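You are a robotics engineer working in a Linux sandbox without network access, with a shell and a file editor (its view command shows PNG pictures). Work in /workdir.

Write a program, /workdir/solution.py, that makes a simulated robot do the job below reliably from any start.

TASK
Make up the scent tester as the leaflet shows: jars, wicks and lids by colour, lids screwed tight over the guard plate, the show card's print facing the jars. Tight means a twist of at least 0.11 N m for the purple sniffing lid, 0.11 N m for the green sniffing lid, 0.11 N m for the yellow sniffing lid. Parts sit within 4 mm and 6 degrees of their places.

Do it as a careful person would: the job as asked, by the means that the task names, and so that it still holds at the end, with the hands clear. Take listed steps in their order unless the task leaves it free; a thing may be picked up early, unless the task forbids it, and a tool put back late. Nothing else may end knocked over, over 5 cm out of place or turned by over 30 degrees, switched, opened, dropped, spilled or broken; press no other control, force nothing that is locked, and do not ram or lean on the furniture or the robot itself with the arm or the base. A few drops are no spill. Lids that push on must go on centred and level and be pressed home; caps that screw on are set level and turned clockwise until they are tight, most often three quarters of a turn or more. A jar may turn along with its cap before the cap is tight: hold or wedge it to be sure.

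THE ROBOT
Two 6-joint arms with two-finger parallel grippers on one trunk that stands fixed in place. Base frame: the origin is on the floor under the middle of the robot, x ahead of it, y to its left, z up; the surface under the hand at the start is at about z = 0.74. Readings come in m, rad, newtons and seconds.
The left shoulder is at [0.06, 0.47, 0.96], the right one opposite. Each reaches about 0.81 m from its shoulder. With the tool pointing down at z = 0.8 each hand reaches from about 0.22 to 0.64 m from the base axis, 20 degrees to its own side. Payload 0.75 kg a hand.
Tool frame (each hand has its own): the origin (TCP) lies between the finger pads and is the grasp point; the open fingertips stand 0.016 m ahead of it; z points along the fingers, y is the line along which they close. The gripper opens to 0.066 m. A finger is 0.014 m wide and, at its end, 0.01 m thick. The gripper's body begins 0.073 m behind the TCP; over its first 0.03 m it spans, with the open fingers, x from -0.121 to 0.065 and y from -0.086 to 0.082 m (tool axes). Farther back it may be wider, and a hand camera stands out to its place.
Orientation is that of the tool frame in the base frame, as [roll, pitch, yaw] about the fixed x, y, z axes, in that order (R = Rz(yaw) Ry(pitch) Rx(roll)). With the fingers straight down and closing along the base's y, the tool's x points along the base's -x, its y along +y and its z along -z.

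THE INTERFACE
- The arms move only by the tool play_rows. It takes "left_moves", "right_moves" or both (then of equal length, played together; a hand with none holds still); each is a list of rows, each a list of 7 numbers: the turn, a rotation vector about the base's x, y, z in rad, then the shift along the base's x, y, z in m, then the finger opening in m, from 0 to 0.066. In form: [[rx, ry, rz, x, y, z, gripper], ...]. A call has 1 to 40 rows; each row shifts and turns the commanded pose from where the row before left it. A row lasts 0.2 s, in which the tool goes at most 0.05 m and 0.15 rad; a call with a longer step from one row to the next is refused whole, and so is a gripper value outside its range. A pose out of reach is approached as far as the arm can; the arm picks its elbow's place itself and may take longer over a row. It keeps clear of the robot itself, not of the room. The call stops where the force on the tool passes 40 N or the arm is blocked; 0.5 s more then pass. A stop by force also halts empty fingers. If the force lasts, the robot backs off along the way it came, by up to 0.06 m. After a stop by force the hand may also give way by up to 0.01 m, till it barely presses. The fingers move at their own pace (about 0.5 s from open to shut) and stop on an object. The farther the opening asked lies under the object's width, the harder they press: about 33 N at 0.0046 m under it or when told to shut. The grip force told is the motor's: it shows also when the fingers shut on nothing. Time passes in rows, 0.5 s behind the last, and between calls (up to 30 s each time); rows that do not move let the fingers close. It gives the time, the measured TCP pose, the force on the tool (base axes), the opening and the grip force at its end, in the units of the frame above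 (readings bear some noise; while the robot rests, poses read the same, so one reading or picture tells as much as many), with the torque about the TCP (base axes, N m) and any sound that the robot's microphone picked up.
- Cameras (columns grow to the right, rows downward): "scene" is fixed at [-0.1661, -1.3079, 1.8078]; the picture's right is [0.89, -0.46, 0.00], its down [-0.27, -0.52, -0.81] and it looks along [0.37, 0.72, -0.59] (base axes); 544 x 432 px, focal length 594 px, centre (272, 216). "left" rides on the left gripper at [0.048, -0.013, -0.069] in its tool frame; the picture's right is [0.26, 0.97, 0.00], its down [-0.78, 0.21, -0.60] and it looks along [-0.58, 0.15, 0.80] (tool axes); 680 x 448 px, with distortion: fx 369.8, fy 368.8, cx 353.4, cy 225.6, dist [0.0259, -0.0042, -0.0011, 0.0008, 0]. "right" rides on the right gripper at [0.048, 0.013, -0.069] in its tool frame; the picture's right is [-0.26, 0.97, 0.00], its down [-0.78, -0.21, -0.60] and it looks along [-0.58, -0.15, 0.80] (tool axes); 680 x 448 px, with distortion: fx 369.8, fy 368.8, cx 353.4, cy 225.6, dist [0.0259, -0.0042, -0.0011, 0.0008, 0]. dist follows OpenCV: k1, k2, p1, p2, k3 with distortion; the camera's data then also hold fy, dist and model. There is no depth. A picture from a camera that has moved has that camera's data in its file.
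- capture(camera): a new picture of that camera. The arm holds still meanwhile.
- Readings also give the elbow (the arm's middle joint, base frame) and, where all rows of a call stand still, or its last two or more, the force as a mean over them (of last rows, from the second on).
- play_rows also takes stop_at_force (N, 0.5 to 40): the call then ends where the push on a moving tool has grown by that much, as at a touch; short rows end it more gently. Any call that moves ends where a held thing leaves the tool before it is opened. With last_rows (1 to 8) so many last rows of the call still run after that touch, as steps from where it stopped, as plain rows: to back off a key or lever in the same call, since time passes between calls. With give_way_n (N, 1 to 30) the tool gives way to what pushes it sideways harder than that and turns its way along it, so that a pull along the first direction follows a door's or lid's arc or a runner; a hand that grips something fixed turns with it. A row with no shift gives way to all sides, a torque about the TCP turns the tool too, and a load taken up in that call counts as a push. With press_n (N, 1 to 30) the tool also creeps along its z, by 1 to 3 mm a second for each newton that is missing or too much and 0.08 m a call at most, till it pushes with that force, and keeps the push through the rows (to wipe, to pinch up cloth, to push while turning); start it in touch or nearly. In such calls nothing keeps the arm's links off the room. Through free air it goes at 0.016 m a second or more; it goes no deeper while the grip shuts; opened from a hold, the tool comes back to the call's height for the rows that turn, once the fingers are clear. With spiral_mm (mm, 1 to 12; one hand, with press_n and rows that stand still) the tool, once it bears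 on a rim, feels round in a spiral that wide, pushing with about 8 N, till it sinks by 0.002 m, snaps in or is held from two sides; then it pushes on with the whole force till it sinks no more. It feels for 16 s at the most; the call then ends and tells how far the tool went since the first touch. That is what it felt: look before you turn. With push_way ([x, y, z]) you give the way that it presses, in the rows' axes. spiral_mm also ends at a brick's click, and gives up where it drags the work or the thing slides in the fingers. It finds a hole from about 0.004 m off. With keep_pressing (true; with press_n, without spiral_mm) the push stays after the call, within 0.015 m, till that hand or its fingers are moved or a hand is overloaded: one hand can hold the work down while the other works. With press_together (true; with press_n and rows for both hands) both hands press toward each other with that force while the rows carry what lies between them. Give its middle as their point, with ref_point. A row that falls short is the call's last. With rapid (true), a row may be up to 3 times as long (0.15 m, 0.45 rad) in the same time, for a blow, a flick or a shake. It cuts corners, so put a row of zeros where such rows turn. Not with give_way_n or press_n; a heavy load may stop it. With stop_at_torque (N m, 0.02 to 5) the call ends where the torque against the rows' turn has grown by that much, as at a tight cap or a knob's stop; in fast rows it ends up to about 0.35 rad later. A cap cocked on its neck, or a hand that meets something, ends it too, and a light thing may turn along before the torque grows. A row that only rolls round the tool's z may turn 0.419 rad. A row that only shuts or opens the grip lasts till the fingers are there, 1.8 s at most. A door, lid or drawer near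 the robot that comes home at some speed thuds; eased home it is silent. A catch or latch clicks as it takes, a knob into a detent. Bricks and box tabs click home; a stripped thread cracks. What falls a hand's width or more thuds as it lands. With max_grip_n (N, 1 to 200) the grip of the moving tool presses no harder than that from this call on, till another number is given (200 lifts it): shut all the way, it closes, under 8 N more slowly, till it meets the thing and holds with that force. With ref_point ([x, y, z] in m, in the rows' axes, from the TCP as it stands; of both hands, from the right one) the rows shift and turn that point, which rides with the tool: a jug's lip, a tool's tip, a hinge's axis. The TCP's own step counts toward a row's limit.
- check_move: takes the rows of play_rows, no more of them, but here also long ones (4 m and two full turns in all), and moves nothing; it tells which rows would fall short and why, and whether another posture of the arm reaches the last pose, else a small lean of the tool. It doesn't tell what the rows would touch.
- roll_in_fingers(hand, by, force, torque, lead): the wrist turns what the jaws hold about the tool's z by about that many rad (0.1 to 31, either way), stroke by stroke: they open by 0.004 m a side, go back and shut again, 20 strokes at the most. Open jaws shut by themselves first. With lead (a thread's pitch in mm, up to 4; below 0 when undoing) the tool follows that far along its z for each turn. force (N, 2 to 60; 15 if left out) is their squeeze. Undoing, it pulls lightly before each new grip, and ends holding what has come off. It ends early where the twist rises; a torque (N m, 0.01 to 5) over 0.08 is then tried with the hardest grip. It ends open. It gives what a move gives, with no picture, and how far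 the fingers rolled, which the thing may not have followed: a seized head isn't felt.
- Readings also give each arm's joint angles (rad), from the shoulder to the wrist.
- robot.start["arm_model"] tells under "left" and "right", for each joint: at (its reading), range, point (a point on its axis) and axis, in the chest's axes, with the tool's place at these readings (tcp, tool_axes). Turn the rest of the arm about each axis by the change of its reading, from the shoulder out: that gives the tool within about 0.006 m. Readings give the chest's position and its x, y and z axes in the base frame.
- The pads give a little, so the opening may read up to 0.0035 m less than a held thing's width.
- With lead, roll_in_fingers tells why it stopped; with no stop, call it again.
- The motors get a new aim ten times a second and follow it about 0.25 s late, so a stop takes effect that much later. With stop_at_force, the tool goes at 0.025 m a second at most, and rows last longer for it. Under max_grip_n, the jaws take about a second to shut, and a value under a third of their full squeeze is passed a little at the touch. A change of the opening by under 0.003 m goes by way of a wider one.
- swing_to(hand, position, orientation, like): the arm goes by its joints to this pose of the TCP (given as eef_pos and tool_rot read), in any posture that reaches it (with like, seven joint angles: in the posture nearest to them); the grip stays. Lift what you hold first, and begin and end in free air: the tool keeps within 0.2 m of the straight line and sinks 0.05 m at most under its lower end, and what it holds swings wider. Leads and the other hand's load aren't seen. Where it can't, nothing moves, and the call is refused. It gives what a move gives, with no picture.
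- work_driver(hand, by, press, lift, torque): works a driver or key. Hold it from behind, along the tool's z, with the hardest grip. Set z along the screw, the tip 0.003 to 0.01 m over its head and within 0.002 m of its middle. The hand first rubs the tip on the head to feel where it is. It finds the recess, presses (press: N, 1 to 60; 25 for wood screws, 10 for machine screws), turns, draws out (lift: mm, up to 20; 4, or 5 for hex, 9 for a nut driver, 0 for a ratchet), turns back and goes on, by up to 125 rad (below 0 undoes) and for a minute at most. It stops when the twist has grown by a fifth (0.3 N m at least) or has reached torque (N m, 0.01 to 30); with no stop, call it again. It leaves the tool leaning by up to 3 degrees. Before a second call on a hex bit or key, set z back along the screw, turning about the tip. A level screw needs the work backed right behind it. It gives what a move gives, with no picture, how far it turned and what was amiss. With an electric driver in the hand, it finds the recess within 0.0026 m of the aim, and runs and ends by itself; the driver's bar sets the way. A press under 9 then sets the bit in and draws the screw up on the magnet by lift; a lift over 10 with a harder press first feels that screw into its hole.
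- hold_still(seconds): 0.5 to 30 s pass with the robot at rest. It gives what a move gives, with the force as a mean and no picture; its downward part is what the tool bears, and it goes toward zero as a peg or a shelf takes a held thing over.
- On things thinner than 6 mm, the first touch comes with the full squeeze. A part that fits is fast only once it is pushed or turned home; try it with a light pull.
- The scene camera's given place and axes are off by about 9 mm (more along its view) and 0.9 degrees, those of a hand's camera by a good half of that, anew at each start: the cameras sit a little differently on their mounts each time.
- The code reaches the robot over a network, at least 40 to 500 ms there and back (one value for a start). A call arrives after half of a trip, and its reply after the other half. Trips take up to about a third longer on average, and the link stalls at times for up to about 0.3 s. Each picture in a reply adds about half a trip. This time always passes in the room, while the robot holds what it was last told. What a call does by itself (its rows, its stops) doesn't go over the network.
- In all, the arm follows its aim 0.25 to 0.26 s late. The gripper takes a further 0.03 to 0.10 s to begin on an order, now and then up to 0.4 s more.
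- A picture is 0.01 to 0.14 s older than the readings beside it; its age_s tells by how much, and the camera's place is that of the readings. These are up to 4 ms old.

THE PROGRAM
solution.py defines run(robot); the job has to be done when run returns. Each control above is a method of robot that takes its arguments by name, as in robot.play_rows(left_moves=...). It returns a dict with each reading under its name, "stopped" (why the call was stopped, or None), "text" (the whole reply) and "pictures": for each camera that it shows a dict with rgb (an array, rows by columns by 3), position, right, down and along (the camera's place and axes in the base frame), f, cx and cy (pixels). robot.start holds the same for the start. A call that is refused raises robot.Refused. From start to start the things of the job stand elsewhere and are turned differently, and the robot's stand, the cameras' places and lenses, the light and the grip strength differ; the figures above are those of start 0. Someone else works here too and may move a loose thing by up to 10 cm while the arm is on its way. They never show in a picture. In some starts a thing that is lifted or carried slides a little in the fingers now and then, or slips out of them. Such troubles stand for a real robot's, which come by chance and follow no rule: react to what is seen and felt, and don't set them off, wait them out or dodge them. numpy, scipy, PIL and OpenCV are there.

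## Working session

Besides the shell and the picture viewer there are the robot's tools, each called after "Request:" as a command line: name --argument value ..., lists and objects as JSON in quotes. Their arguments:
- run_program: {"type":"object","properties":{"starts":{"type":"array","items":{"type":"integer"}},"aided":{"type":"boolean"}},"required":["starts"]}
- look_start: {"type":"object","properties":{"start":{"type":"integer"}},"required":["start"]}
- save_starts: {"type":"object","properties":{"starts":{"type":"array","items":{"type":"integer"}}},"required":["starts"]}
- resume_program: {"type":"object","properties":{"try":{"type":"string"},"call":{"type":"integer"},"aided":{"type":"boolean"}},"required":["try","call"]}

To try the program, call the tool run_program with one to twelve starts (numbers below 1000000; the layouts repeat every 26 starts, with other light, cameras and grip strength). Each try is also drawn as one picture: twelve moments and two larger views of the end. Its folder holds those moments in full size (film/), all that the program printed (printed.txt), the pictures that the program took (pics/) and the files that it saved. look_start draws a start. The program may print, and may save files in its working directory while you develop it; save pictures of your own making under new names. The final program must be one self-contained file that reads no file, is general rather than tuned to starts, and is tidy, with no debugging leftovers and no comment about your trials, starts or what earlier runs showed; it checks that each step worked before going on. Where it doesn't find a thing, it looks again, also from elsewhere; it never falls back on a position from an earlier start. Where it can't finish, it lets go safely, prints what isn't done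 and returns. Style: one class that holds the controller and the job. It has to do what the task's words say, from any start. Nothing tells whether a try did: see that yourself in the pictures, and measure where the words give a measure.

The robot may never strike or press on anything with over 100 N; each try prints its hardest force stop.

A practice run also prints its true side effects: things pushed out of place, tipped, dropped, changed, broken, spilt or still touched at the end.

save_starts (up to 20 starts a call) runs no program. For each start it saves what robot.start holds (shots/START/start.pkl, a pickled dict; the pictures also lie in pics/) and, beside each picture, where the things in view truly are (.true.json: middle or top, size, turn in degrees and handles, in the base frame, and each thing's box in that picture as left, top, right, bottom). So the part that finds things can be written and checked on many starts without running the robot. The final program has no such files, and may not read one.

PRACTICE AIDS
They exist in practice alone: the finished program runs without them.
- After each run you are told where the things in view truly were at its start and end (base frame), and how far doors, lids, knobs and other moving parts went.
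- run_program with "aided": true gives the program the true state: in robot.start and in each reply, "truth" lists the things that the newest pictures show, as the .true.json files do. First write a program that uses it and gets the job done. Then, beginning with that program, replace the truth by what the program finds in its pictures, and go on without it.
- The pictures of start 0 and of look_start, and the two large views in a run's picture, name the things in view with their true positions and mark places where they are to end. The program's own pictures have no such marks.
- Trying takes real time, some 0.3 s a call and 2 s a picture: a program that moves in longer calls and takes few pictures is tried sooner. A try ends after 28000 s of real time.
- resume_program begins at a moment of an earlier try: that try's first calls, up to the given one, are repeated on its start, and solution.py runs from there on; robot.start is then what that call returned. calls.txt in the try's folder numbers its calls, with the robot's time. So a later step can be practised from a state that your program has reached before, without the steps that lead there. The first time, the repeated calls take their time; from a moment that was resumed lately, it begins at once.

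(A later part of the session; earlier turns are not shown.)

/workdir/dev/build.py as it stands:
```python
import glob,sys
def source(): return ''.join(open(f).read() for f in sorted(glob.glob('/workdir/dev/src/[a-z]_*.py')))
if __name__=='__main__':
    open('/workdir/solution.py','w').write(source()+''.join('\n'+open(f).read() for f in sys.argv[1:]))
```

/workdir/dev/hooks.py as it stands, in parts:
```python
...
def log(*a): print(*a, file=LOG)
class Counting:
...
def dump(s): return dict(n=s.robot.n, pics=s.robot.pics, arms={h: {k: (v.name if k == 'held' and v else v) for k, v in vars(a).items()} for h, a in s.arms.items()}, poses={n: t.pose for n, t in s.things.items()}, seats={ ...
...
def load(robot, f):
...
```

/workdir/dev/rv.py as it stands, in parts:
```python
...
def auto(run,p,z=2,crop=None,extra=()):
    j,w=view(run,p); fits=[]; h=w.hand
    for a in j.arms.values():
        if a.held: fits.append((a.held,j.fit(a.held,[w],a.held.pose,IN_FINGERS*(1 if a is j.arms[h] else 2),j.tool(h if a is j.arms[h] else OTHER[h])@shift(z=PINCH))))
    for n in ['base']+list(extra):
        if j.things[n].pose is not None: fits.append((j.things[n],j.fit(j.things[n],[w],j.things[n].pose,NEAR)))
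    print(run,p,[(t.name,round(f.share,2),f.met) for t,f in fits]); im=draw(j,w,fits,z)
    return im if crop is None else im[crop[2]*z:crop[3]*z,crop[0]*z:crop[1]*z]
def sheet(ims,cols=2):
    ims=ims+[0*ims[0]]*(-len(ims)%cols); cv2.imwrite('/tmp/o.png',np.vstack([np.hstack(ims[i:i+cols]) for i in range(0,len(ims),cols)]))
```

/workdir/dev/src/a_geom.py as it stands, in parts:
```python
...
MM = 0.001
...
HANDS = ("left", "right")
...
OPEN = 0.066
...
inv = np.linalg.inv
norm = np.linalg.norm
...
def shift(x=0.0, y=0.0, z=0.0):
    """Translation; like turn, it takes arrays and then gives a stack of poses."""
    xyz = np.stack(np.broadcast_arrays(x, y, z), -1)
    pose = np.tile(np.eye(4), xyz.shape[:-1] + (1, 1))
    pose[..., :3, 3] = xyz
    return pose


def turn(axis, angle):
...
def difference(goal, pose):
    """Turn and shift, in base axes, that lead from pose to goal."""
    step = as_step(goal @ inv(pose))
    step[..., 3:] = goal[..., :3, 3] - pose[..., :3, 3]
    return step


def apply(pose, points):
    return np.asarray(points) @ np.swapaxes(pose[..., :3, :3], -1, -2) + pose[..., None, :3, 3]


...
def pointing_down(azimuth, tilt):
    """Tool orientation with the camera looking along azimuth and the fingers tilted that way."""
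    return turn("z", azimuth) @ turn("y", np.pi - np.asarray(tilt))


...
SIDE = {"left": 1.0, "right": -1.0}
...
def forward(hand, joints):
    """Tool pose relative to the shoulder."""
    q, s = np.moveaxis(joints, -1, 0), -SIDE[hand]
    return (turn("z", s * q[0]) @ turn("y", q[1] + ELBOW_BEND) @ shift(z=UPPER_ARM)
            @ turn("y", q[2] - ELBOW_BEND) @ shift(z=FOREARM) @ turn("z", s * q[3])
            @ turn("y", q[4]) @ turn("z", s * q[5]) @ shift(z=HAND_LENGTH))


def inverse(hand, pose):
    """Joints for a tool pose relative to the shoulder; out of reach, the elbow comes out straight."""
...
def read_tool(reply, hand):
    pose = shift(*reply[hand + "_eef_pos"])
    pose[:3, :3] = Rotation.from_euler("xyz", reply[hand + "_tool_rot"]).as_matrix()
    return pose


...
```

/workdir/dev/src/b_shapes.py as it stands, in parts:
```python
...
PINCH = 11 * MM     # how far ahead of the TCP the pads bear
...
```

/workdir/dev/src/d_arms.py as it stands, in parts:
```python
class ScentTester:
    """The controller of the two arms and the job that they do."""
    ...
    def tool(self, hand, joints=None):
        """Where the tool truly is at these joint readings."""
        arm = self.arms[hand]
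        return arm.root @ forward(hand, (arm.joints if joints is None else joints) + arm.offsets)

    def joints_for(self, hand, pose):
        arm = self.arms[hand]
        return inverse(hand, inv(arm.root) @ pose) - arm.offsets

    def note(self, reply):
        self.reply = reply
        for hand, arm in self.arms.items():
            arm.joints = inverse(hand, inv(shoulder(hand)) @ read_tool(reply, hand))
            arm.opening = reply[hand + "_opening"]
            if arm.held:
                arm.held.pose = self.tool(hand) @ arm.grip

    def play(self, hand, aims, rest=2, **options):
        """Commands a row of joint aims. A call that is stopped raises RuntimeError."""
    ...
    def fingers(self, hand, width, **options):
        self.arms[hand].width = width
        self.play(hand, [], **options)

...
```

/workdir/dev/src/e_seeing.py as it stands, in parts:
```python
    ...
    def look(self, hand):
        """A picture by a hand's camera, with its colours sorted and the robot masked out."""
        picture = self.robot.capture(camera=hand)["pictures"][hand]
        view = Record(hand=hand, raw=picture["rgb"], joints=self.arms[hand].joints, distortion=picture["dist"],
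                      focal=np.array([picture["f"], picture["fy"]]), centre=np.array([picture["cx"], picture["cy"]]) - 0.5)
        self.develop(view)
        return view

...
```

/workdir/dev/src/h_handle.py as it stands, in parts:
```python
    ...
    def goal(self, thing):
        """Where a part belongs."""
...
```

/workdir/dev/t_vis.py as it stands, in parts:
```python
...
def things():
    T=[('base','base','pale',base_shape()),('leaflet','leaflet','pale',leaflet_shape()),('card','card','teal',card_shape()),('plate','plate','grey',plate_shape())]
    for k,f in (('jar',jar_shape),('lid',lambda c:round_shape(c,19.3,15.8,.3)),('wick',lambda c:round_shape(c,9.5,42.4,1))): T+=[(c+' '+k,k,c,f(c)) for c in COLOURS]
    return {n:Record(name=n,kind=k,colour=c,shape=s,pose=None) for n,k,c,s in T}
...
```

```bash
cd /workdir/runs; sed -E 's/ +/ /g' 015_start15/log.txt | cut -c1-200 | grep -vE 'fingers|sight|slide' | sed -E 's/, / /g; s/0\.([0-9]{3})/\1/g'
```

```text
swing 569.2 None [ -0.59 3.16 -0.38 0.84 0.12 -2.12]
swing 570.0 None [ 0.00 0.00 0.00 0.00 0.00 0.00]
 325 p0 574.5 travel left r[ -0.5 1.8 -0.6] t[ -1.5 -2.2 -1.6] q[ 0.24 -0.55 2.21 0.03 1.49 0.28]
 326 p0 577.8 travel right r[ 1.8 -0.8 -0.9] t[ 7.3 3.7 18.9] q[ 0.75 0.57 1.70 -0.08 0.93 -0.07]
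 330 p1 582.2 settle r[ 0.2 -0.4 0.1] t[ 0.9 -0.1 0.3]
 333 p2 585.2 settle r[ -0.1 -0.1 0.3] t[ -0.1 0.0 -1.3]
 336 p2 592.3 travel left r[ -0.6 -0.8 0.3] t[ -3.0 0.2 8.4] q[ 0.56 0.19 1.66 0.44 1.19 -1.25]
 337 p2 598.2 travel right r[ 0.2 -0.0 -0.0] t[ 0.7 2.2 6.1] q[ 1.00 0.94 0.77 -0.06 1.46 -1.36]
 338 p3 598.2 measure_held share 1.00 met 27 n1 r[ -0.2 -0.4 0.0] t[ 0.4 -0.2 1.1]
 342 p3 603.4 settle r[ -0.1 0.0 -0.1] t[ -0.0 -1.2 -7.7]
sag [ -1.04 21.41 15.20 -1.16 -4.38 0.67]
 343 p4 603.4 measure_held share 1.00 met 28 n1 r[ -0.2 -0.5 0.1] t[ 0.0 -0.0 0.1]
 347 p4 608.7 settle r[ 0.1 -0.2 -0.1] t[ -0.2 0.5 -0.4]
sag [ -0.93 22.24 17.59 -1.35 -6.05 0.23]
start 348 q6 -1.36 lag 0 p [ 0.31 -0.15 30.56] F [ -3.50 -6.50 -3.30] Mz 0.01 op 37.8 g 30.9 | lid [377 006 832] -14.0 1 jar 782 178.0 base [389 073] -91.0
CHECKPOINT lidabove 348
z15 350 q6 -1.36 lag -3 p [ -1.29 0.38 26.81] F [ 2.30 2.30 3.50] Mz 0.00 op 37.8 g 31.0 | lid [378 008 829] -14.0 1 jar 782 178.0 base [389 073] -91.0
z12 352 q6 -1.36 lag -2 p [ -1.10 0.18 24.41] F [ 1.60 2.30 2.70] Mz 0.02 op 37.8 g 31.1 | lid [378 008 826] -14.0 1 jar 782 178.0 base [389 073] -91.0
z9 354 q6 -1.36 lag -3 p [ -1.22 0.08 21.91] F [ 2.60 2.70 3.00] Mz -0.01 op 37.8 g 31.1 | lid [377 008 823] -14.0 1 jar 782 178.0 base [389 073] -91.0
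z6 356 q6 -1.36 lag -4 p [ -1.25 0.20 19.11] F [ 5.00 7.50 10.20] Mz -0.03 op 37.8 g 30.9 | lid [377 008 821] -14.0 1 jar 782 178.0 base [389 073] -91.0
z3 358 q6 -1.36 lag -3 p [ -1.88 -0.09 18.64] F [ 6.30 9.50 12.90] Mz 0.00 op 37.8 g 30.8 | lid [378 009 821] -14.0 2 jar 782 178.0 base [389 073] -91.0
z0 360 q6 -1.36 lag -0 p [ -2.18 -0.10 18.64] F [ -4.00 -4.10 9.50] Mz -0.03 op 37.8 g 30.9 | lid [377 009 821] -13.0 2 jar 782 178.0 base [389 073] -91.0
z-3 362 q6 -1.36 lag -1 p [ -2.50 0.12 18.64] F [ -2.60 -5.00 12.20] Mz -0.05 op 37.8 g 30.7 | lid [377 009 821] -13.0 2 jar 782 178.0 base [389 073] -91.0
CHECKPOINT lidon 362
A 364 q6 -0.92 lag 4 p [ -1.19 1.24 12.58] F [ -1.60 -4.60 8.00] Mz 0.05 op 37.8 g 31.6 | lid [378 008 815] -38.0 0 jar 783 179.0 base [389 073] -91.0
A 366 q6 -0.47 lag 6 p [ -1.05 1.51 12.35] F [ -5.30 -9.60 6.00] Mz 0.02 op 37.8 g 31.1 | lid [378 007 815] -64.0 0 jar 782 179.0 base [389 073] -91.0
A 368 q6 -0.02 lag 6 p [ -0.95 1.61 12.25] F [ -4.30 -8.10 8.80] Mz 0.07 op 37.8 g 30.9 | lid [378 008 814] -90.0 0 jar 782 179.0 base [389 073] -91.0
A 370 q6 0.43 lag 4 p [ -0.65 1.83 11.94] F [ -0.40 -2.60 9.00] Mz 0.06 op 37.8 g 31.6 | lid [379 007 814] -116.0 0 jar 782 179.0 base [389 073] -91.0
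A 372 q6 0.88 lag 7 p [ -0.34 2.02 11.63] F [ 1.30 -1.10 7.10] Mz 0.08 op 37.8 g 31.2 | lid [378 007 814] -141.0 0 jar 782 179.0 base [389 073] -91.0
A 374 q6 1.33 lag 10 p [ -0.23 2.00 11.32] F [ -5.50 -11.00 6.10] Mz 0.06 op 37.8 g 31.1 | lid [378 007 814] -167.0 0 jar 782 179.0 base [389 073] -91.0
A 376 q6 1.79 lag 3 p [ -0.31 1.39 10.72] F [ 0.40 -1.10 9.10] Mz 0.00 op 37.8 g 31.1 | lid [378 007 814] 167.0 0 jar 782 179.0 base [389 073] -91.0
back 380 q6 -1.40 lag -4 p [ -0.22 -0.66 8.36] F [ 7.40 12.60 -0.40] Mz -0.03 op 51.9 g 0.1 | lid [378 007 814] 167.0 0 jar 782 179.0 base [389 073] -91.0
grip 382 q6 -1.40 lag -4 p [ -0.00 -0.87 8.86] F [ -1.00 -3.30 0.10] Mz 0.04 op 38.5 g 4.9 | lid [377 006 814] 167.0 0 jar 783 179.0 base [389 073] -91.0
B 384 q6 -0.95 lag 3 p [ -0.61 -0.46 10.76] F [ -4.50 -7.90 0.10] Mz 0.05 op 38.5 g 4.8 | lid [377 006 816] 142.0 1 jar 785 177.0 base [389 073] -91.0
B 386 q6 -0.50 lag 4 p [ -0.93 -0.13 9.86] F [ -7.90 -12.20 -1.50] Mz 0.06 op 38.5 g 5.1 | lid [377 007 815] 116.0 1 jar 784 177.0 base [389 073] -91.0
B 388 q6 -0.05 lag 3 p [ -1.03 -0.03 9.76] F [ -6.30 -11.20 -1.00] Mz 0.05 op 38.5 g 5.3 | lid [376 007 815] 90.0 1 jar 784 178.0 base [389 073] -91.0
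B 390 q6 0.40 lag 4 p [ -0.70 0.07 10.04] F [ -5.90 -9.90 -1.10] Mz 0.04 op 38.5 g 5.4 | lid [376 007 815] 65.0 2 jar 785 178.0 base [389 073] -91.0
B 392 q6 0.84 lag 6 p [ -0.79 0.26 9.93] F [ -6.10 -11.60 -1.20] Mz 0.06 op 38.5 g 4.8 | lid [376 007 815] 39.0 2 jar 785 178.0 base [389 073] -91.0
B 394 q6 1.29 lag 6 p [ -0.69 0.26 9.93] F [ -4.40 -7.30 0.20] Mz 0.02 op 38.5 g 5.1 | lid [376 008 815] 13.0 2 jar 785 178.0 base [389 073] -91.0
B 396 q6 1.75 lag 4 p [ -0.49 0.24 9.33] F [ -6.70 -10.40 -0.40] Mz 0.06 op 38.5 g 5.7 | lid [376 008 814] -13.0 2 jar 785 178.0 base [389 073] -91.0
back 400 q6 -1.39 lag -7 p [ 0.10 -0.25 7.93] F [ 5.20 6.30 -0.40] Mz 0.00 op 51.8 g 0.1 | lid [377 007 812] -12.0 0 jar 782 178.0 base [389 073] -91.0
grip 402 q6 -1.40 lag -2 p [ 0.00 -0.25 8.34] F [ -0.80 -1.70 -0.40] Mz -0.01 op 38.9 g 6.0 | lid [377 007 812] -12.0 0 jar 783 179.0 base [389 073] -91.0
B 404 q6 -0.95 lag 4 p [ -0.44 0.28 7.45] F [ -2.80 -4.70 0.60] Mz 0.08 op 38.9 g 5.6 | lid [378 007 812] -37.0 0 jar 783 178.0 base [389 073] -91.0
B 406 q6 -0.50 lag 1 p [ -0.10 0.37 8.22] F [ -8.90 -15.40 0.70] Mz 0.04 op 38.9 g 5.4 | lid [377 006 813] -63.0 1 jar 783 177.0 base [389 073] -91.0
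B 408 q6 -0.06 lag 5 p [ -0.31 0.36 8.13] F [ -8.90 -15.60 -0.20] Mz 0.09 op 38.9 g 5.1 | lid [377 007 813] -88.0 1 jar 784 177.0 base [389 073] -91.0
B 410 q6 0.40 lag -0 p [ -0.33 0.48 6.93] F [ -0.90 -2.40 1.70] Mz 0.07 op 38.9 g 4.9 | lid [377 007 811] -114.0 1 jar 783 177.0 base [389 073] -91.0
B 412 q6 0.85 lag 2 p [ 0.10 0.26 7.11] F [ -8.20 -12.80 -0.40] Mz 0.08 op 38.9 g 5.5 | lid [377 007 812] -140.0 1 jar 783 178.0 base [389 073] -91.0
B 414 q6 1.30 lag 3 p [ -0.09 0.05 6.91] F [ -4.40 -7.80 -0.60] Mz 0.06 op 38.9 g 5.1 | lid [377 007 811] -166.0 1 jar 783 177.0 base [389 073] -91.0
B 416 q6 1.75 lag 3 p [ -0.01 -0.05 6.43] F [ 5.90 6.90 3.40] Mz -0.01 op 38.9 g 5.2 | lid [377 007 811] 168.0 1 jar 783 178.0 base [389 073] -91.0
back 420 q6 -1.39 lag -9 p [ -1.09 -0.34 4.79] F [ 2.20 3.50 -0.80] Mz -0.04 op 51.5 g 0.2 | lid [378 007 811] 168.0 0 jar 782 178.0 base [389 073] -91.0
grip 422 q6 -1.39 lag -9 p [ -1.18 -0.34 5.09] F [ 0.40 0.90 0.00] Mz 0.01 op 38.2 g 13.9 | lid [378 007 811] 168.0 0 jar 783 178.0 base [389 073] -91.0
B 424 q6 -1.20 lag 2 p [ -0.87 -0.33 5.68] F [ -2.90 -3.50 -0.10] Mz 0.05 op 38.2 g 14.7 | lid [378 007 811] 158.0 0 jar 783 177.0 base [389 073] -91.0
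B 426 q6 -1.00 lag -3 p [ -0.86 -0.13 5.56] F [ -0.50 -2.30 0.80] Mz 0.02 op 38.2 g 14.3 | lid [378 007 811] 146.0 0 jar 783 177.0 base [389 073] -91.0
B 428 q6 -0.80 lag -0 p [ -0.95 -0.03 5.76] F [ -5.80 -9.40 -0.80] Mz 0.06 op 38.2 g 13.8 | lid [377 007 811] 134.0 1 jar 783 177.0 base [389 073] -91.0
B 430 q6 -0.60 lag 2 p [ -1.17 0.37 5.96] F [ -5.60 -8.70 0.60] Mz 0.08 op 38.2 g 14.4 | lid [377 007 811] 123.0 1 jar 784 177.0 base [389 073] -91.0
back 434 q6 -1.39 lag -8 p [ -0.13 -0.58 4.86] F [ 4.10 6.30 -1.10] Mz -0.02 op 52.2 g 0.0 | lid [378 007 0.81] 123.0 0 jar 782 178.0 base [389 073] -91.0
grip 436 q6 -1.40 lag -5 p [ -0.23 -0.57 5.16] F [ 0.30 -0.30 -1.10] Mz -0.02 op 37.2 g 31.0 | lid [378 006 0.81] 124.0 0 jar 783 179.0 base [389 073] -91.0
B 438 q6 -1.20 lag -2 p [ -0.33 -0.36 5.26] F [ -7.90 -14.00 0.00] Mz 0.09 op 37.2 g 31.3 | lid [377 006 811] 112.0 1 jar 783 178.0 base [389 073] -91.0
B 440 q6 -1.00 lag 2 p [ -0.64 -0.13 4.75] F [ 6.50 10.20 6.60] Mz 0.02 op 37.1 g 30.7 | lid [377 007 0.81] 101.0 1 jar 783 177.0 base [389 073] -91.0
B 442 q6 -0.80 lag -0 p [ -0.76 -0.03 4.96] F [ -7.70 -12.40 -0.70] Mz 0.07 op 37.1 g 30.7 | lid [377 007 0.81] 90.0 1 jar 783 177.0 base [389 073] -91.0
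B 444 q6 -0.60 lag 3 p [ -0.64 -0.03 5.14] F [ -0.80 -2.20 0.70] Mz 0.04 op 37.1 g 31.2 | lid [377 007 811] 78.0 1 jar 783 177.0 base [389 073] -91.0
```

```bash
cd /workdir/dev; cat > e9.py <<'E'
def run(robot):
    robot = Counting(robot); s = load(robot, '015_start15/v/049.pkl')
    try:
        h = 'right'; arm = s.arms[h]; th = s.things['yellow lid']; TR = robot.truth
        axis = s.goal(th); G = axis @ shift(z=.0105) @ pointing_down(0, 0) @ shift(z=-PINCH)
        def line(tag):
            r = s.reply; T = s.tool(h); p = apply(inv(axis), apply(T, [(0, 0, PINCH)]))[0] / MM
            s.look('left'); t = TR['yellow sniffing lid']; b = TR['tester base']; j = TR['yellow scent jar']
            log('%s %d q6 %.2f lag %.0f p %s Fz %.0f T6 %.2f g %.1f' % (tag, robot.n, arm.joints[5], (arm.aim[5] - arm.joints[5] + arm.sag[5]) * 1e3, p.round(1), r[h + '_force'][2], r[h + '_moment'] @ read_tool(r, h)[:3, 2], r[h + '_finger_force']), '| lid', t['centre'][2], t['yaw'], t['tilt'], 'jar', j['centre'][2], j['yaw'], 'base', b['centre'][:2], b['yaw'])
        def go(z, q6, lead=.02):
            q = s.joints_for(h, shift(z=z) @ G); q[5] = q6
            a = q - arm.sag + (0, lead, 0, 0, 0, 0); n = int(abs(a - arm.aim).max() / .14) + 1
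            s.play(h, [arm.aim + (a - arm.aim) * (k + 1) / n for k in range(n)])
        q6 = arm.joints[5]; z = -.005
        for rep, (grip, n, d) in enumerate(((6, 6, .8), (6, 6, .4), (10, 4, .15), (15, 4, .15), (22, 4, .15), (200, 6, .15))):
            go(z, q6, 0); s.fingers(h, .052); q6 = -2.4 if rep == 0 else -1.2; go(z + .001, q6, 0)
            s.fingers(h, 0.0, max_grip_n=grip, rest=6); line('grip')
            for k in range(n):
                q6 += d; go(z - .003, q6, .02); line('B')
        go(z, q6, 0); s.fingers(h, .052); line('open'); go(.03, q6, 0); line('end')
    except Exception: log(traceback.format_exc()); print(traceback.format_exc()[-300:])
    print(robot.n, robot.pics, robot.clock)
E
python3 build.py hooks.py e9.py
```

```text
(no output)
```

Request:
resume_program --try "015_start15" --call 444 --aided true

```text
start 15: the program ran to its end; ended at 831 s after 96 calls; force stops 0; side effects: none; picture: runs/016_start15/film.png
truly, at the start (base frame, m): tester base middle [0.389, 0.073, 0.754], turned -91.0 degrees; purple scent jar middle [0.614, 0.212, 0.77], turned -110.0 degrees; purple scent wick middle [0.632, 0.295, 0.762], turned 73.0 degrees; green scent jar middle [0.421, 0.279, 0.77], turned -178.0 degrees; green scent wick middle [0.723, 0.284, 0.762], turned 109.0 degrees; yellow scent jar middle [0.507, 0.206, 0.77], turned -130.0 degrees; yellow scent wick middle [0.477, 0.325, 0.762], turned -105.0 degrees; guard plate middle [0.604, 0.071, 0.747], turned 108.0 degrees; teal show card middle [0.577, -0.214, 0.801], turned -92.0 degrees; purple sniffing lid middle [0.483, -0.206, 0.748], turned 108.0 degrees; green sniffing lid middle [0.511, -0.045, 0.748], turned 82.0 degrees; yellow sniffing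 lid middle [0.391, -0.178, 0.748], turned -103.0 degrees; small left-foot grey bear slipper middle [0.387, 0.511, 0.773], turned -88.0 degrees; purple size ticket middle [0.541, 0.505, 0.767], turned -90.0 degrees; grey size ticket middle [0.577, 0.505, 0.767], turned -90.0 degrees; pink size ticket middle [0.613, 0.505, 0.767], turned -90.0 degrees
truly, at the end (base frame, m): tester base middle [0.389, 0.072, 0.754], turned -92.0 degrees; purple scent jar middle [0.381, 0.138, 0.782], turned -92.0 degrees; purple scent wick middle [0.382, 0.139, 0.788], turned 59.0 degrees; green scent jar middle [0.379, 0.073, 0.782], turned 88.0 degrees; green scent wick middle [0.379, 0.072, 0.788], turned 13.0 degrees; yellow scent jar middle [0.376, 0.007, 0.782], turned 176.0 degrees; guard plate middle [0.38, 0.074, 0.792], turned 87.0 degrees; teal show card middle [0.577, -0.214, 0.801], turned -92.0 degrees; purple sniffing lid middle [0.483, -0.206, 0.748], turned 108.0 degrees; green sniffing lid middle [0.511, -0.045, 0.748], turned 82.0 degrees; yellow sniffing lid middle [0.376, 0.007, 0.809], turned -31.0 degrees; card holder middle [0.578, -0.214, 0.752], turned -92.0 degrees; small left-foot grey bear slipper middle [0.387, 0.511, 0.773], turned -88.0 degrees; tester leaflet middle [0.785, -0.046, 0.873], turned -91.0 degrees; grey size ticket middle [0.577, 0.505, 0.767], turned -90.0 degrees
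540 38 831.1
```

```bash
cd /workdir/runs; sed -E 's/ +/ /g' 016_start15/log.txt | cut -c1-200 | grep -vE 'fingers|sight|slide' | sed -E 's/, / /g; s/0\.([0-9]{3})/\1/g'
```

```text
grip 450 q6 -2.39 lag -6 p [ 0.20 -0.30 5.20] Fz -0 T6 -0.02 g 6.1 | lid 0.81 81.0 0 jar 783 178.0 base [389 073] -91.0
B 452 q6 -1.60 lag 0 p [ -0.50 0.40 3.60] Fz 6 T6 -0.05 g 5.7 | lid 809 36.0 0 jar 783 178.0 base [389 073] -91.0
B 454 q6 -0.81 lag 6 p [ -0.60 0.50 3.30] Fz 3 T6 -0.10 g 6.2 | lid 809 -9.0 0 jar 783 178.0 base [389 073] -91.0
B 456 q6 -0.01 lag 10 p [ -0.80 1.10 3.20] Fz 1 T6 -0.09 g 4.5 | lid 809 -30.0 0 jar 783 178.0 base [389 073] -91.0
B 458 q6 0.78 lag 17 p [ -0.30 1.60 2.90] Fz 4 T6 -0.25 g 7.3 | lid 809 -30.0 0 jar 783 178.0 base [389 073] -91.0
B 460 q6 1.59 lag 9 p [ 0.20 1.00 1.20] Fz 4 T6 -0.09 g 6.5 | lid 809 -30.0 0 jar 783 178.0 base [389 073] -91.0
B 462 q6 2.39 lag 7 p [ -1.10 0.50 0.20] Fz 5 T6 -0.18 g 5.2 | lid 809 -30.0 0 jar 783 178.0 base [389 073] -91.0
grip 467 q6 -1.19 lag -5 p [ -0.80 0.50 5.50] Fz 1 T6 0.05 g 4.1 | lid 809 -29.0 0 jar 783 178.0 base [389 073] -91.0
B 469 q6 -0.81 lag 11 p [ -1.40 0.60 3.50] Fz 6 T6 -0.23 g 7.2 | lid 809 -30.0 0 jar 783 178.0 base [389 073] -91.0
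B 471 q6 -0.41 lag 9 p [ -1.10 0.80 2.30] Fz 2 T6 -0.08 g 4.4 | lid 809 -30.0 0 jar 783 178.0 base [389 073] -91.0
B 473 q6 -0.01 lag 11 p [ -0.60 1.00 2.00] Fz 3 T6 -0.18 g 6.9 | lid 809 -30.0 0 jar 783 178.0 base [389 073] -91.0
B 475 q6 0.39 lag 14 p [ -0.20 1.20 1.50] Fz 4 T6 -0.22 g 6.9 | lid 809 -30.0 0 jar 783 178.0 base [389 073] -91.0
B 477 q6 0.79 lag 10 p [ -0.20 1.70 1.10] Fz 4 T6 -0.21 g 5.4 | lid 809 -30.0 0 jar 783 178.0 base [389 073] -91.0
B 479 q6 1.20 lag 2 p [ -0.10 1.30 0.40] Fz 5 T6 -0.05 g 4.0 | lid 809 -30.0 0 jar 783 178.0 base [389 073] -91.0
grip 484 q6 -1.19 lag -7 p [ -0.80 0.90 5.60] Fz 0 T6 -0.01 g 8.4 | lid 809 -29.0 0 jar 783 178.0 base [389 073] -91.0
B 486 q6 -1.06 lag 13 p [ -0.80 0.40 4.30] Fz 6 T6 -0.13 g 8.7 | lid 809 -30.0 0 jar 783 178.0 base [389 073] -91.0
B 488 q6 -0.90 lag -2 p [ -1.20 0.70 3.70] Fz 5 T6 -0.00 g 9.3 | lid 809 -30.0 0 jar 783 178.0 base [389 073] -91.0
B 490 q6 -0.77 lag 22 p [ -1.20 0.50 3.70] Fz 2 T6 -0.37 g 10.0 | lid 809 -30.0 0 jar 783 178.0 base [389 073] -91.0
B 492 q6 -0.62 lag 21 p [ -2.20 0.50 3.60] Fz 1 T6 -0.25 g 9.2 | lid 809 -30.0 0 jar 783 178.0 base [389 073] -91.0
grip 497 q6 -1.20 lag -4 p [ -0.30 -0.40 3.70] Fz -0 T6 -0.06 g 14.6 | lid 809 -29.0 0 jar 783 178.0 base [389 073] -91.0
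B 499 q6 -1.07 lag 17 p [ -1.20 -0.10 4.00] Fz 2 T6 -0.26 g 14.5 | lid 809 -30.0 0 jar 783 178.0 base [389 073] -91.0
B 501 q6 -0.91 lag 9 p [ -1.40 0.40 3.60] Fz 5 T6 -0.17 g 14.9 | lid 809 -30.0 0 jar 783 178.0 base [389 073] -91.0
B 503 q6 -0.78 lag 29 p [ -2.10 0.20 3.80] Fz 7 T6 -0.46 g 16.2 | lid 809 -30.0 0 jar 783 178.0 base [389 073] -91.0
B 505 q6 -0.63 lag 26 p [ -1.80 0.60 3.60] Fz 3 T6 -0.35 g 15.5 | lid 809 -30.0 0 jar 783 178.0 base [389 073] -91.0
grip 510 q6 -1.20 lag -5 p [ 1.20 -0.60 1.40] Fz 0 T6 0.01 g 18.8 | lid 809 -29.0 1 jar 783 178.0 base [389 073] -91.0
B 512 q6 -1.07 lag 18 p [ -0.90 -0.70 1.10] Fz 5 T6 -0.33 g 18.7 | lid 809 -30.0 1 jar 783 178.0 base [389 073] -91.0
B 514 q6 -0.91 lag 8 p [ -0.60 0.00 1.30] Fz 1 T6 -0.14 g 18.5 | lid 809 -30.0 0 jar 783 178.0 base [389 073] -91.0
B 516 q6 -0.78 lag 30 p [ -1.70 -0.40 0.70] Fz 1 T6 -0.52 g 18.9 | lid 809 -31.0 0 jar 783 178.0 base [389 072] -92.0
B 518 q6 -0.63 lag 28 p [ -0.60 -0.00 1.10] Fz 1 T6 -0.39 g 18.0 | lid 809 -31.0 0 jar 783 178.0 base [389 072] -92.0
grip 523 q6 -1.19 lag -11 p [ 2.10 3.30 3.80] Fz 0 T6 0.01 g 30.8 | lid 0.81 -29.0 2 jar 783 178.0 base [389 072] -92.0
B 525 q6 -1.07 lag 25 p [ 1.60 2.20 3.50] Fz 5 T6 -0.40 g 30.1 | lid 0.81 -30.0 2 jar 783 178.0 base [389 072] -92.0
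B 527 q6 -0.91 lag 7 p [ 0.50 0.60 2.90] Fz 5 T6 -0.21 g 27.7 | lid 809 -30.0 1 jar 783 178.0 base [389 072] -92.0
B 529 q6 -0.79 lag 40 p [ -0.60 -0.10 2.50] Fz 6 T6 -0.69 g 28.0 | lid 809 -31.0 1 jar 783 178.0 base [389 072] -92.0
B 531 q6 -0.63 lag 31 p [ -1.00 -0.30 2.00] Fz 5 T6 -0.54 g 30.4 | lid 809 -31.0 0 jar 783 178.0 base [389 072] -92.0
B 533 q6 -0.47 lag 19 p [ -0.50 -0.20 1.90] Fz 3 T6 -0.37 g 30.0 | lid 809 -31.0 0 jar 783 178.0 base [389 072] -92.0
B 535 q6 -0.34 lag 37 p [ -0.70 -0.10 1.90] Fz 3 T6 -0.64 g 27.7 | lid 809 -31.0 0 jar 783 178.0 base [389 072] -92.0
open 538 q6 -0.29 lag -8 p [ -0.30 -1.20 2.30] Fz -3 T6 -0.02 g 0.1 | lid 809 -31.0 0 jar 783 178.0 base [389 072] -92.0
end 540 q6 -0.29 lag -6 p [ 1.10 -2.30 22.50] Fz -5 T6 -0.01 g 0.1 | lid 809 -31.0 0 jar 783 178.0 base [389 072] -92.0
```

```bash
cd /workdir/runs; python3 - <<'E'
import re,glob,collections,numpy as np
D=collections.defaultdict(list)
for f in glob.glob('010_*/log.txt'):
    cur=''
    for l in open(f):
        m=re.search(r'======== (\w+ )?(\w+) (left|right)',l)
        if m: cur=m[2]
        m=re.search(r'measure_held share ([\d.]+) met (\d+) n(\d+)',l)
        if m: D['held '+cur].append((float(m[1]),int(m[2]),int(m[3])))
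        m=re.search(r'sight (\w+ )?(\w+) share ([\d.]+) met (\d+)',l)
        if m: D['sight '+m[2]+(' seat' if 'seat' in l else '')].append((float(m[3]),int(m[4]),0))
for k,v in D.items():
    v=np.array(v); print(k,len(v),'share',np.percentile(v[:,0],[0,10,50,90]).round(2),'met',np.percentile(v[:,1],[0,10,50]),'n',v[:,2].mean().round(1))
E
cd ../dev; cat t_card.py; cat lay.py
```

```text
sight jar 24 share [0.67 0.83 0.92 0.97] met [ 70.   81.2 116. ] n 0.0
held jar 28 share [0.17 0.19 0.76 0.94] met [13.  14.7 72. ] n 17.6
sight base 81 share [0.   0.84 0.95 0.99] met [  0.  54. 120.] n 0.0
sight jar seat 77 share [0.   0.   0.   0.93] met [0. 0. 0.] n 0.0
sight wick 16 share [0.79 0.87 1.   1.  ] met [21. 26. 56.] n 0.0
held wick 24 share [0.85 0.86 0.93 0.99] met [13.  14.  23.5] n 1.0
sight plate 4 share [0.85 0.85 0.86 0.94] met [ 81.  121.2 240.5] n 0.0
held plate 15 share [0.86 0.87 0.87 0.89] met [228.  229.2 239. ] n 1.0
from t_plan import *
for s in range(26):
    j=scene(s); G=goals(); th=j.things['card']; B=j.things['base'].pose
    for n in G:
        if n!='card': j.things[n].pose=B@G[n]
    x,az,t,r,k=grid(np.arange(-70,71,14),(0,180),np.arange(-45,61,7.5),np.arange(-21,22,3),(0,))
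    def T(r): return shift(x*MM,0,98*MM)@turn('z',az*DEG)@turn('x',r*DEG)@pointing_down(0,t*DEG)@shift(z=-PINCH)
    own=(t/31)**2+(x/60)**2+(r/6)**2
    pk={h:j.grasp_cost(h,th,th.pose@T(r),.024)+own for h in HANDS}
    pl={}
    for h in HANDS:
        pl[h]=np.repeat(j.grasp_cost(h,th,(B@G['card']@T(0*r))[r==0],.024),15)
    def d(c):
        m=c.argmin(); return '%3d %3d/%3d(%4.1f)'%(x[m],t[m],r[m],c[m]) if np.isfinite(c[m]) else '-'*17
    print('%2d'%s,'pickR',d(pk['right']),'placeR',d(pl['right']+own),'placeL',d(pl['left']+own),'both',d(pk['right']+pl['right']),flush=True)
import json, numpy as np
def layout(s):
    T={}
    for c in ['scene','left','right']:
        for t in json.load(open(f'/workdir/shots/{s}/pics/000_{c}.true.json'))['things']: T[t['name']]=t
    return T
```

```bash
cd /workdir/runs; grep -E 'measure_held|=====' 010_start1/log.txt | sed -E 's/ +/ /g' | cut -c1-62 | head -24;  grep -E 'sight .* jar' 010_start15/log.txt | sed -E 's/ +/ /g' | cut -c1-50 | head -14
```

```text
 104 p48 237.7 plan ======== purple jar left cost 1.7 final Tr
 115 p51 277.1 measure_held share 0.95 met 104 n1 r[ -0.3 -0.2
 121 p52 284.0 measure_held share 0.92 met 101 n1 r[ 0.1 0.2 0
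 129 p53 294.1 plan ======== green jar left cost 1.1 final Tru
 141 p56 316.2 measure_held share 0.24 met 25 n31 r[ 0.2 -0.3 
 147 p57 324.4 measure_held share 0.71 met 72 n31 r[ -0.0 -0.0
 153 p58 332.9 measure_held share 0.71 met 72 n31 r[ -0.0 0.0 
 161 p59 345.1 plan ======== yellow jar left cost 1.3 final Tr
 172 p62 363.4 measure_held share 0.89 met 94 n1 r[ -0.2 -0.1 
 174 p63 365.0 measure_held share 0.90 met 95 n1 r[ 0.4 0.2 0.
 180 p64 371.8 measure_held share 0.94 met 98 n1 r[ 0.0 -0.0 0
 186 p65 378.5 measure_held share 0.96 met 100 n1 r[ 0.0 -0.0 
 199 p66 395.1 plan ======== purple wick left cost 1.5 final T
 212 p69 415.1 measure_held share 1.00 met 24 n1 r[ -0.3 -0.4 
 218 p70 422.1 measure_held share 0.88 met 15 n1 r[ 0.0 -0.1 0
 226 p71 432.6 plan ======== green wick left cost 1.5 final Tr
 237 p74 449.5 measure_held share 1.00 met 22 n1 r[ -0.0 -0.3 
 243 p75 456.4 measure_held share 0.94 met 16 n1 r[ 0.2 -0.7 -
 107 p49 275.8 sight purple jar share 0.95 met 125
 112 p50 281.0 sight purple jar share 0.90 met 120
 133 p53 309.2 sight purple jar share 0.94 met 102
 135 p54 313.2 sight green jar share 0.74 met 95 n
 137 p55 315.0 sight green jar share 0.88 met 115 
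 162 p59 354.3 sight green jar share 0.78 met 81 n
 164 p60 358.8 sight yellow jar share 0.93 met 121
 167 p61 361.7 sight yellow jar share 0.92 met 120
 184 p64 388.6 sight yellow jar share 0.78 met 83 
 195 p67 406.0 sight purple jar share 0.80 met 63 
 198 p68 409.1 sight purple jar share 0.65 met 53 
 204 p69 415.8 sight purple jar share 0.79 met 61 
 223 p73 445.5 sight green jar share 0.95 met 40 n
 227 p74 449.9 sight green jar share 0.94 met 51 n
```

```bash
cd /workdir/dev; python3 - <<'E'
from rv import *
sheet([auto('010_start1',p,z=2,crop=(200,60,520,330)) for p in (51,56,57,62,70,75)],3)
E
```

```text
010_start1 51 [('purple jar', 0.95, 104), ('base', 0.97, 128)]
010_start1 56 [('green jar', 0.67, 68), ('base', 0.89, 126)]
010_start1 57 [('green jar', 0.71, 72), ('base', 0.92, 131)]
010_start1 62 [('yellow jar', 0.89, 94), ('base', 1.0, 108)]
010_start1 70 [('purple wick', 0.88, 15), ('base', 0.93, 225)]
010_start1 75 [('green wick', 0.94, 16), ('base', 0.92, 206)]Traceback (most recent call last):
  File "<stdin>", line 2, in <module>
  File "/workdir/dev/rv.py", line 41, in sheet
    ims=ims+[0*ims[0]]*(-len(ims)%cols); cv2.imwrite('/tmp/o.png',np.vstack([np.hstack(ims[i:i+cols]) for i in range(0,len(ims),cols)]))
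                                         ~~~~~~~~~~~^^^^^^^^^^^^^^^^^^^^^^^^^^^^^^^^^^^^^^^^^^^^^^^^^^^^^^^^^^^^^^^^^^^^^^^^^^^^^^^^^^^^
cv2.error: OpenCV(4.12.0) /io/opencv/modules/imgcodecs/src/loadsave.cpp:1146: error: (-215:Assertion failed) !_img.empty() in function 'imwrite'
```

View /tmp/o.png

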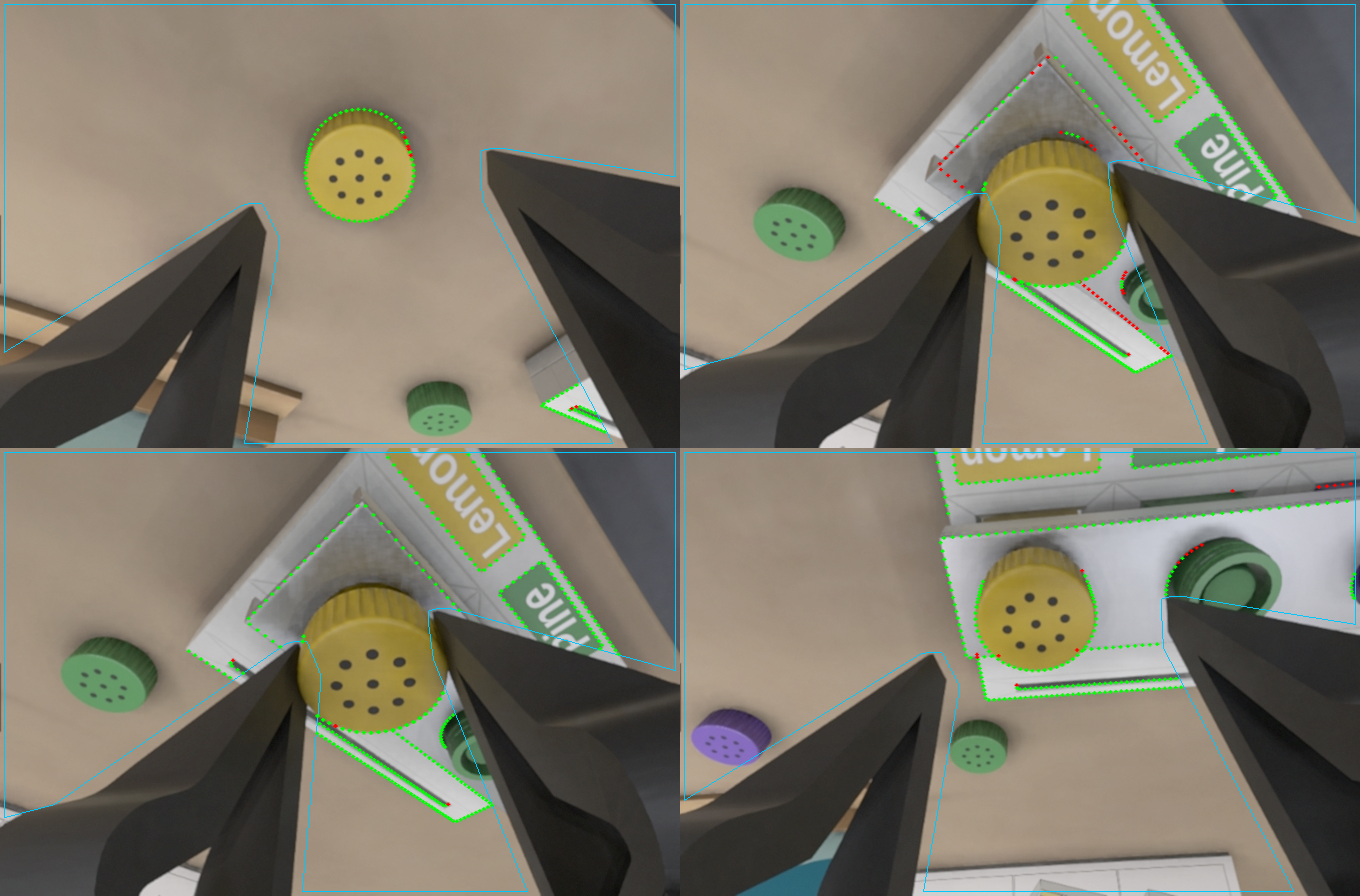

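```bash
cd /workdir/dev; python3 - <<'E' >/dev/null
from rv import *
sheet([auto('010_start1',p,z=2,crop=(220,480,90,370)) for p in (51,56,57,62,70,75)],3)
E
```

```text
(no output)
```

View /tmp/o.png

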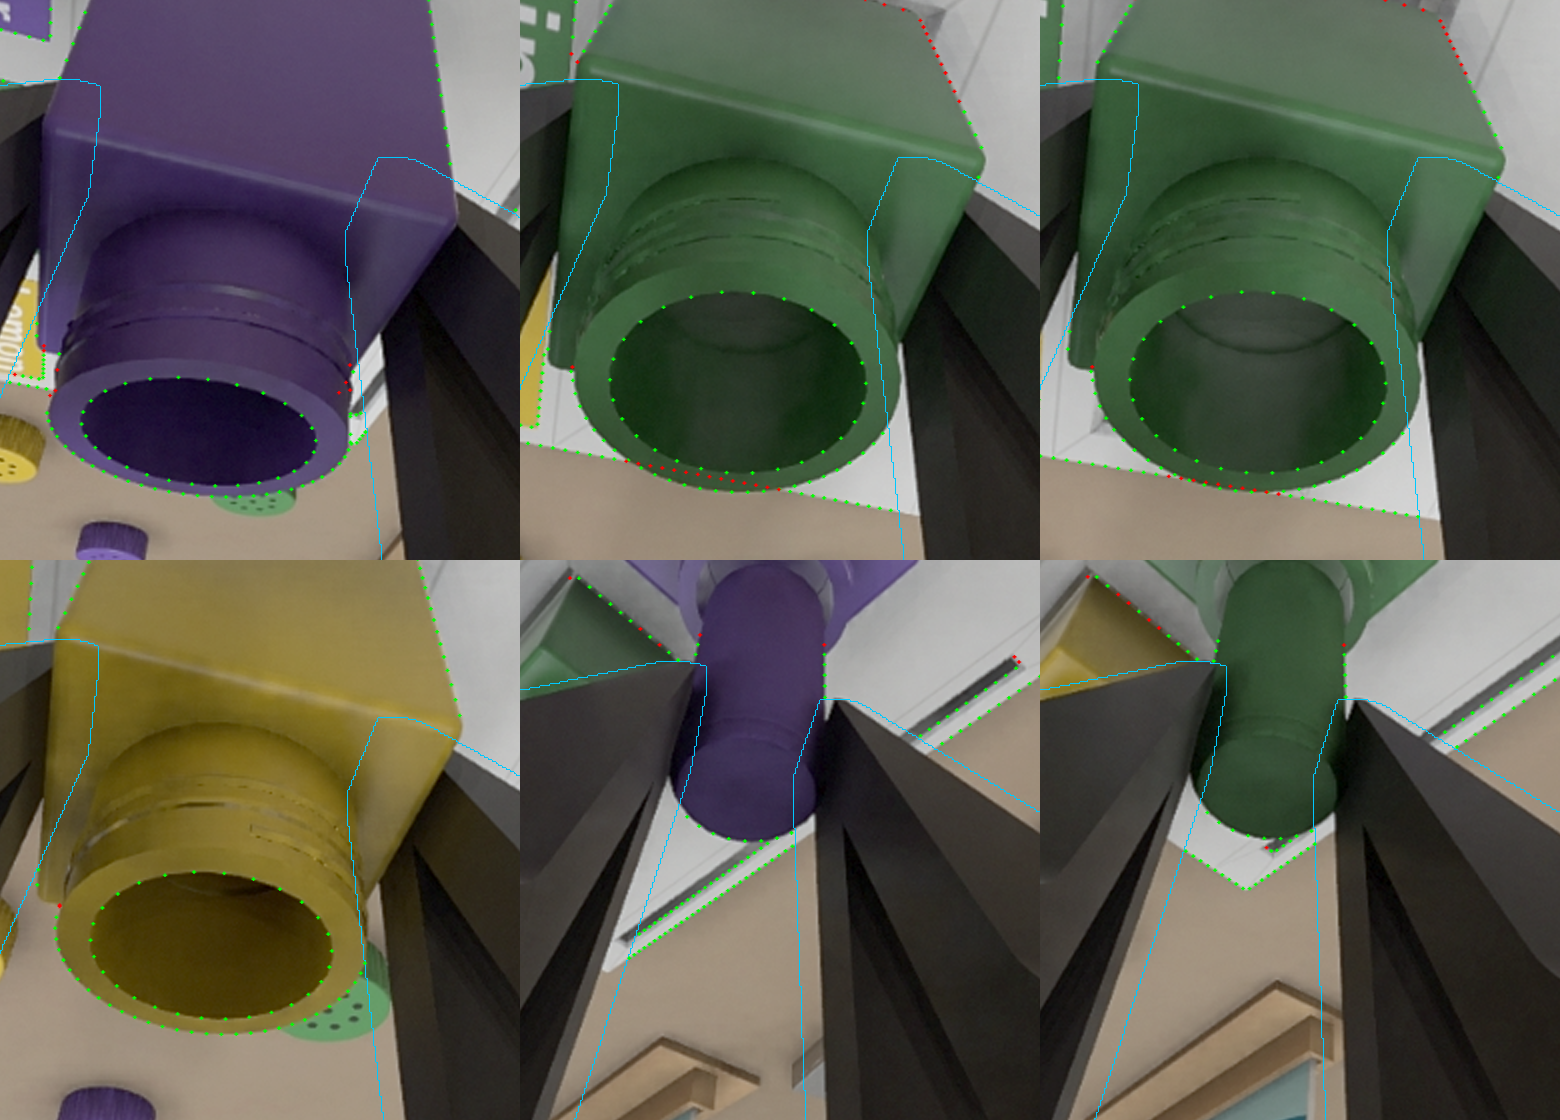

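```bash
cd /workdir/dev; cat > e10.py <<'E'
def run(robot):
    robot = Counting(robot); s = ScentTester(robot); D = []; rng = np.random.default_rng(1)
    for hand in HANDS:
        r = robot.start; r = robot.swing_to(hand=hand, position=r[hand + '_eef_pos'], orientation=r[hand + '_tool_rot'], like=r[hand + '_joint angles']); s.note(r)
    def go(targets, rest=2, tag=0):
        rows = {}
        n = max(int(max(norm(d[:3]) / .1, norm(d[3:]) / .03)) + 1 for d in [difference(forward(h, targets[h]), forward(h, s.arms[h].aim)) for h in HANDS])
        for h in HANDS:
            a = s.arms[h]; P = forward(h, np.linspace(a.aim, targets[h], n + 1))
            rows[h + '_moves'] = [[*d.tolist(), OPEN] for d in difference(P[1:], P[:-1])] + [[0.] * 6 + [OPEN]] * rest; a.aim = targets[h]
        r = robot.play_rows(**rows); s.note(r)
        D.append((tag, r['clock'], [s.arms[h].aim for h in HANDS], [s.arms[h].joints for h in HANDS]))
    for k, (rad, tilt, az) in enumerate(((.36, 0, .2), (.48, 0, .4), (.56, 0, .5), (.62, .5, .5), (.5, .3, .6))):
        Q = {h: inverse(h, turn('z', -SIDE[h] * az) @ shift(rad, 0, -.05) @ pointing_down(0, tilt)) for h in HANDS}
        go(Q, tag=k); st_ = np.array([1.5, 6, 3, 2, 2, 2]) * 1e-3
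        for m in [-10] + list(range(-8, 5)) + list(range(2, -11, -1)) + [6, -6, 6, 0]:
            go({h: Q[h] + m * st_ for h in HANDS}, tag=k)
        go({h: Q[h] + 10 * st_ for h in HANDS}, tag=k); go({h: Q[h] + 10 * st_ for h in HANDS}, rest=25, tag=k)
    pickle.dump(D, open('id.pkl', 'wb'))
E
python3 build.py hooks.py e10.py
```

```text
(no output)
```

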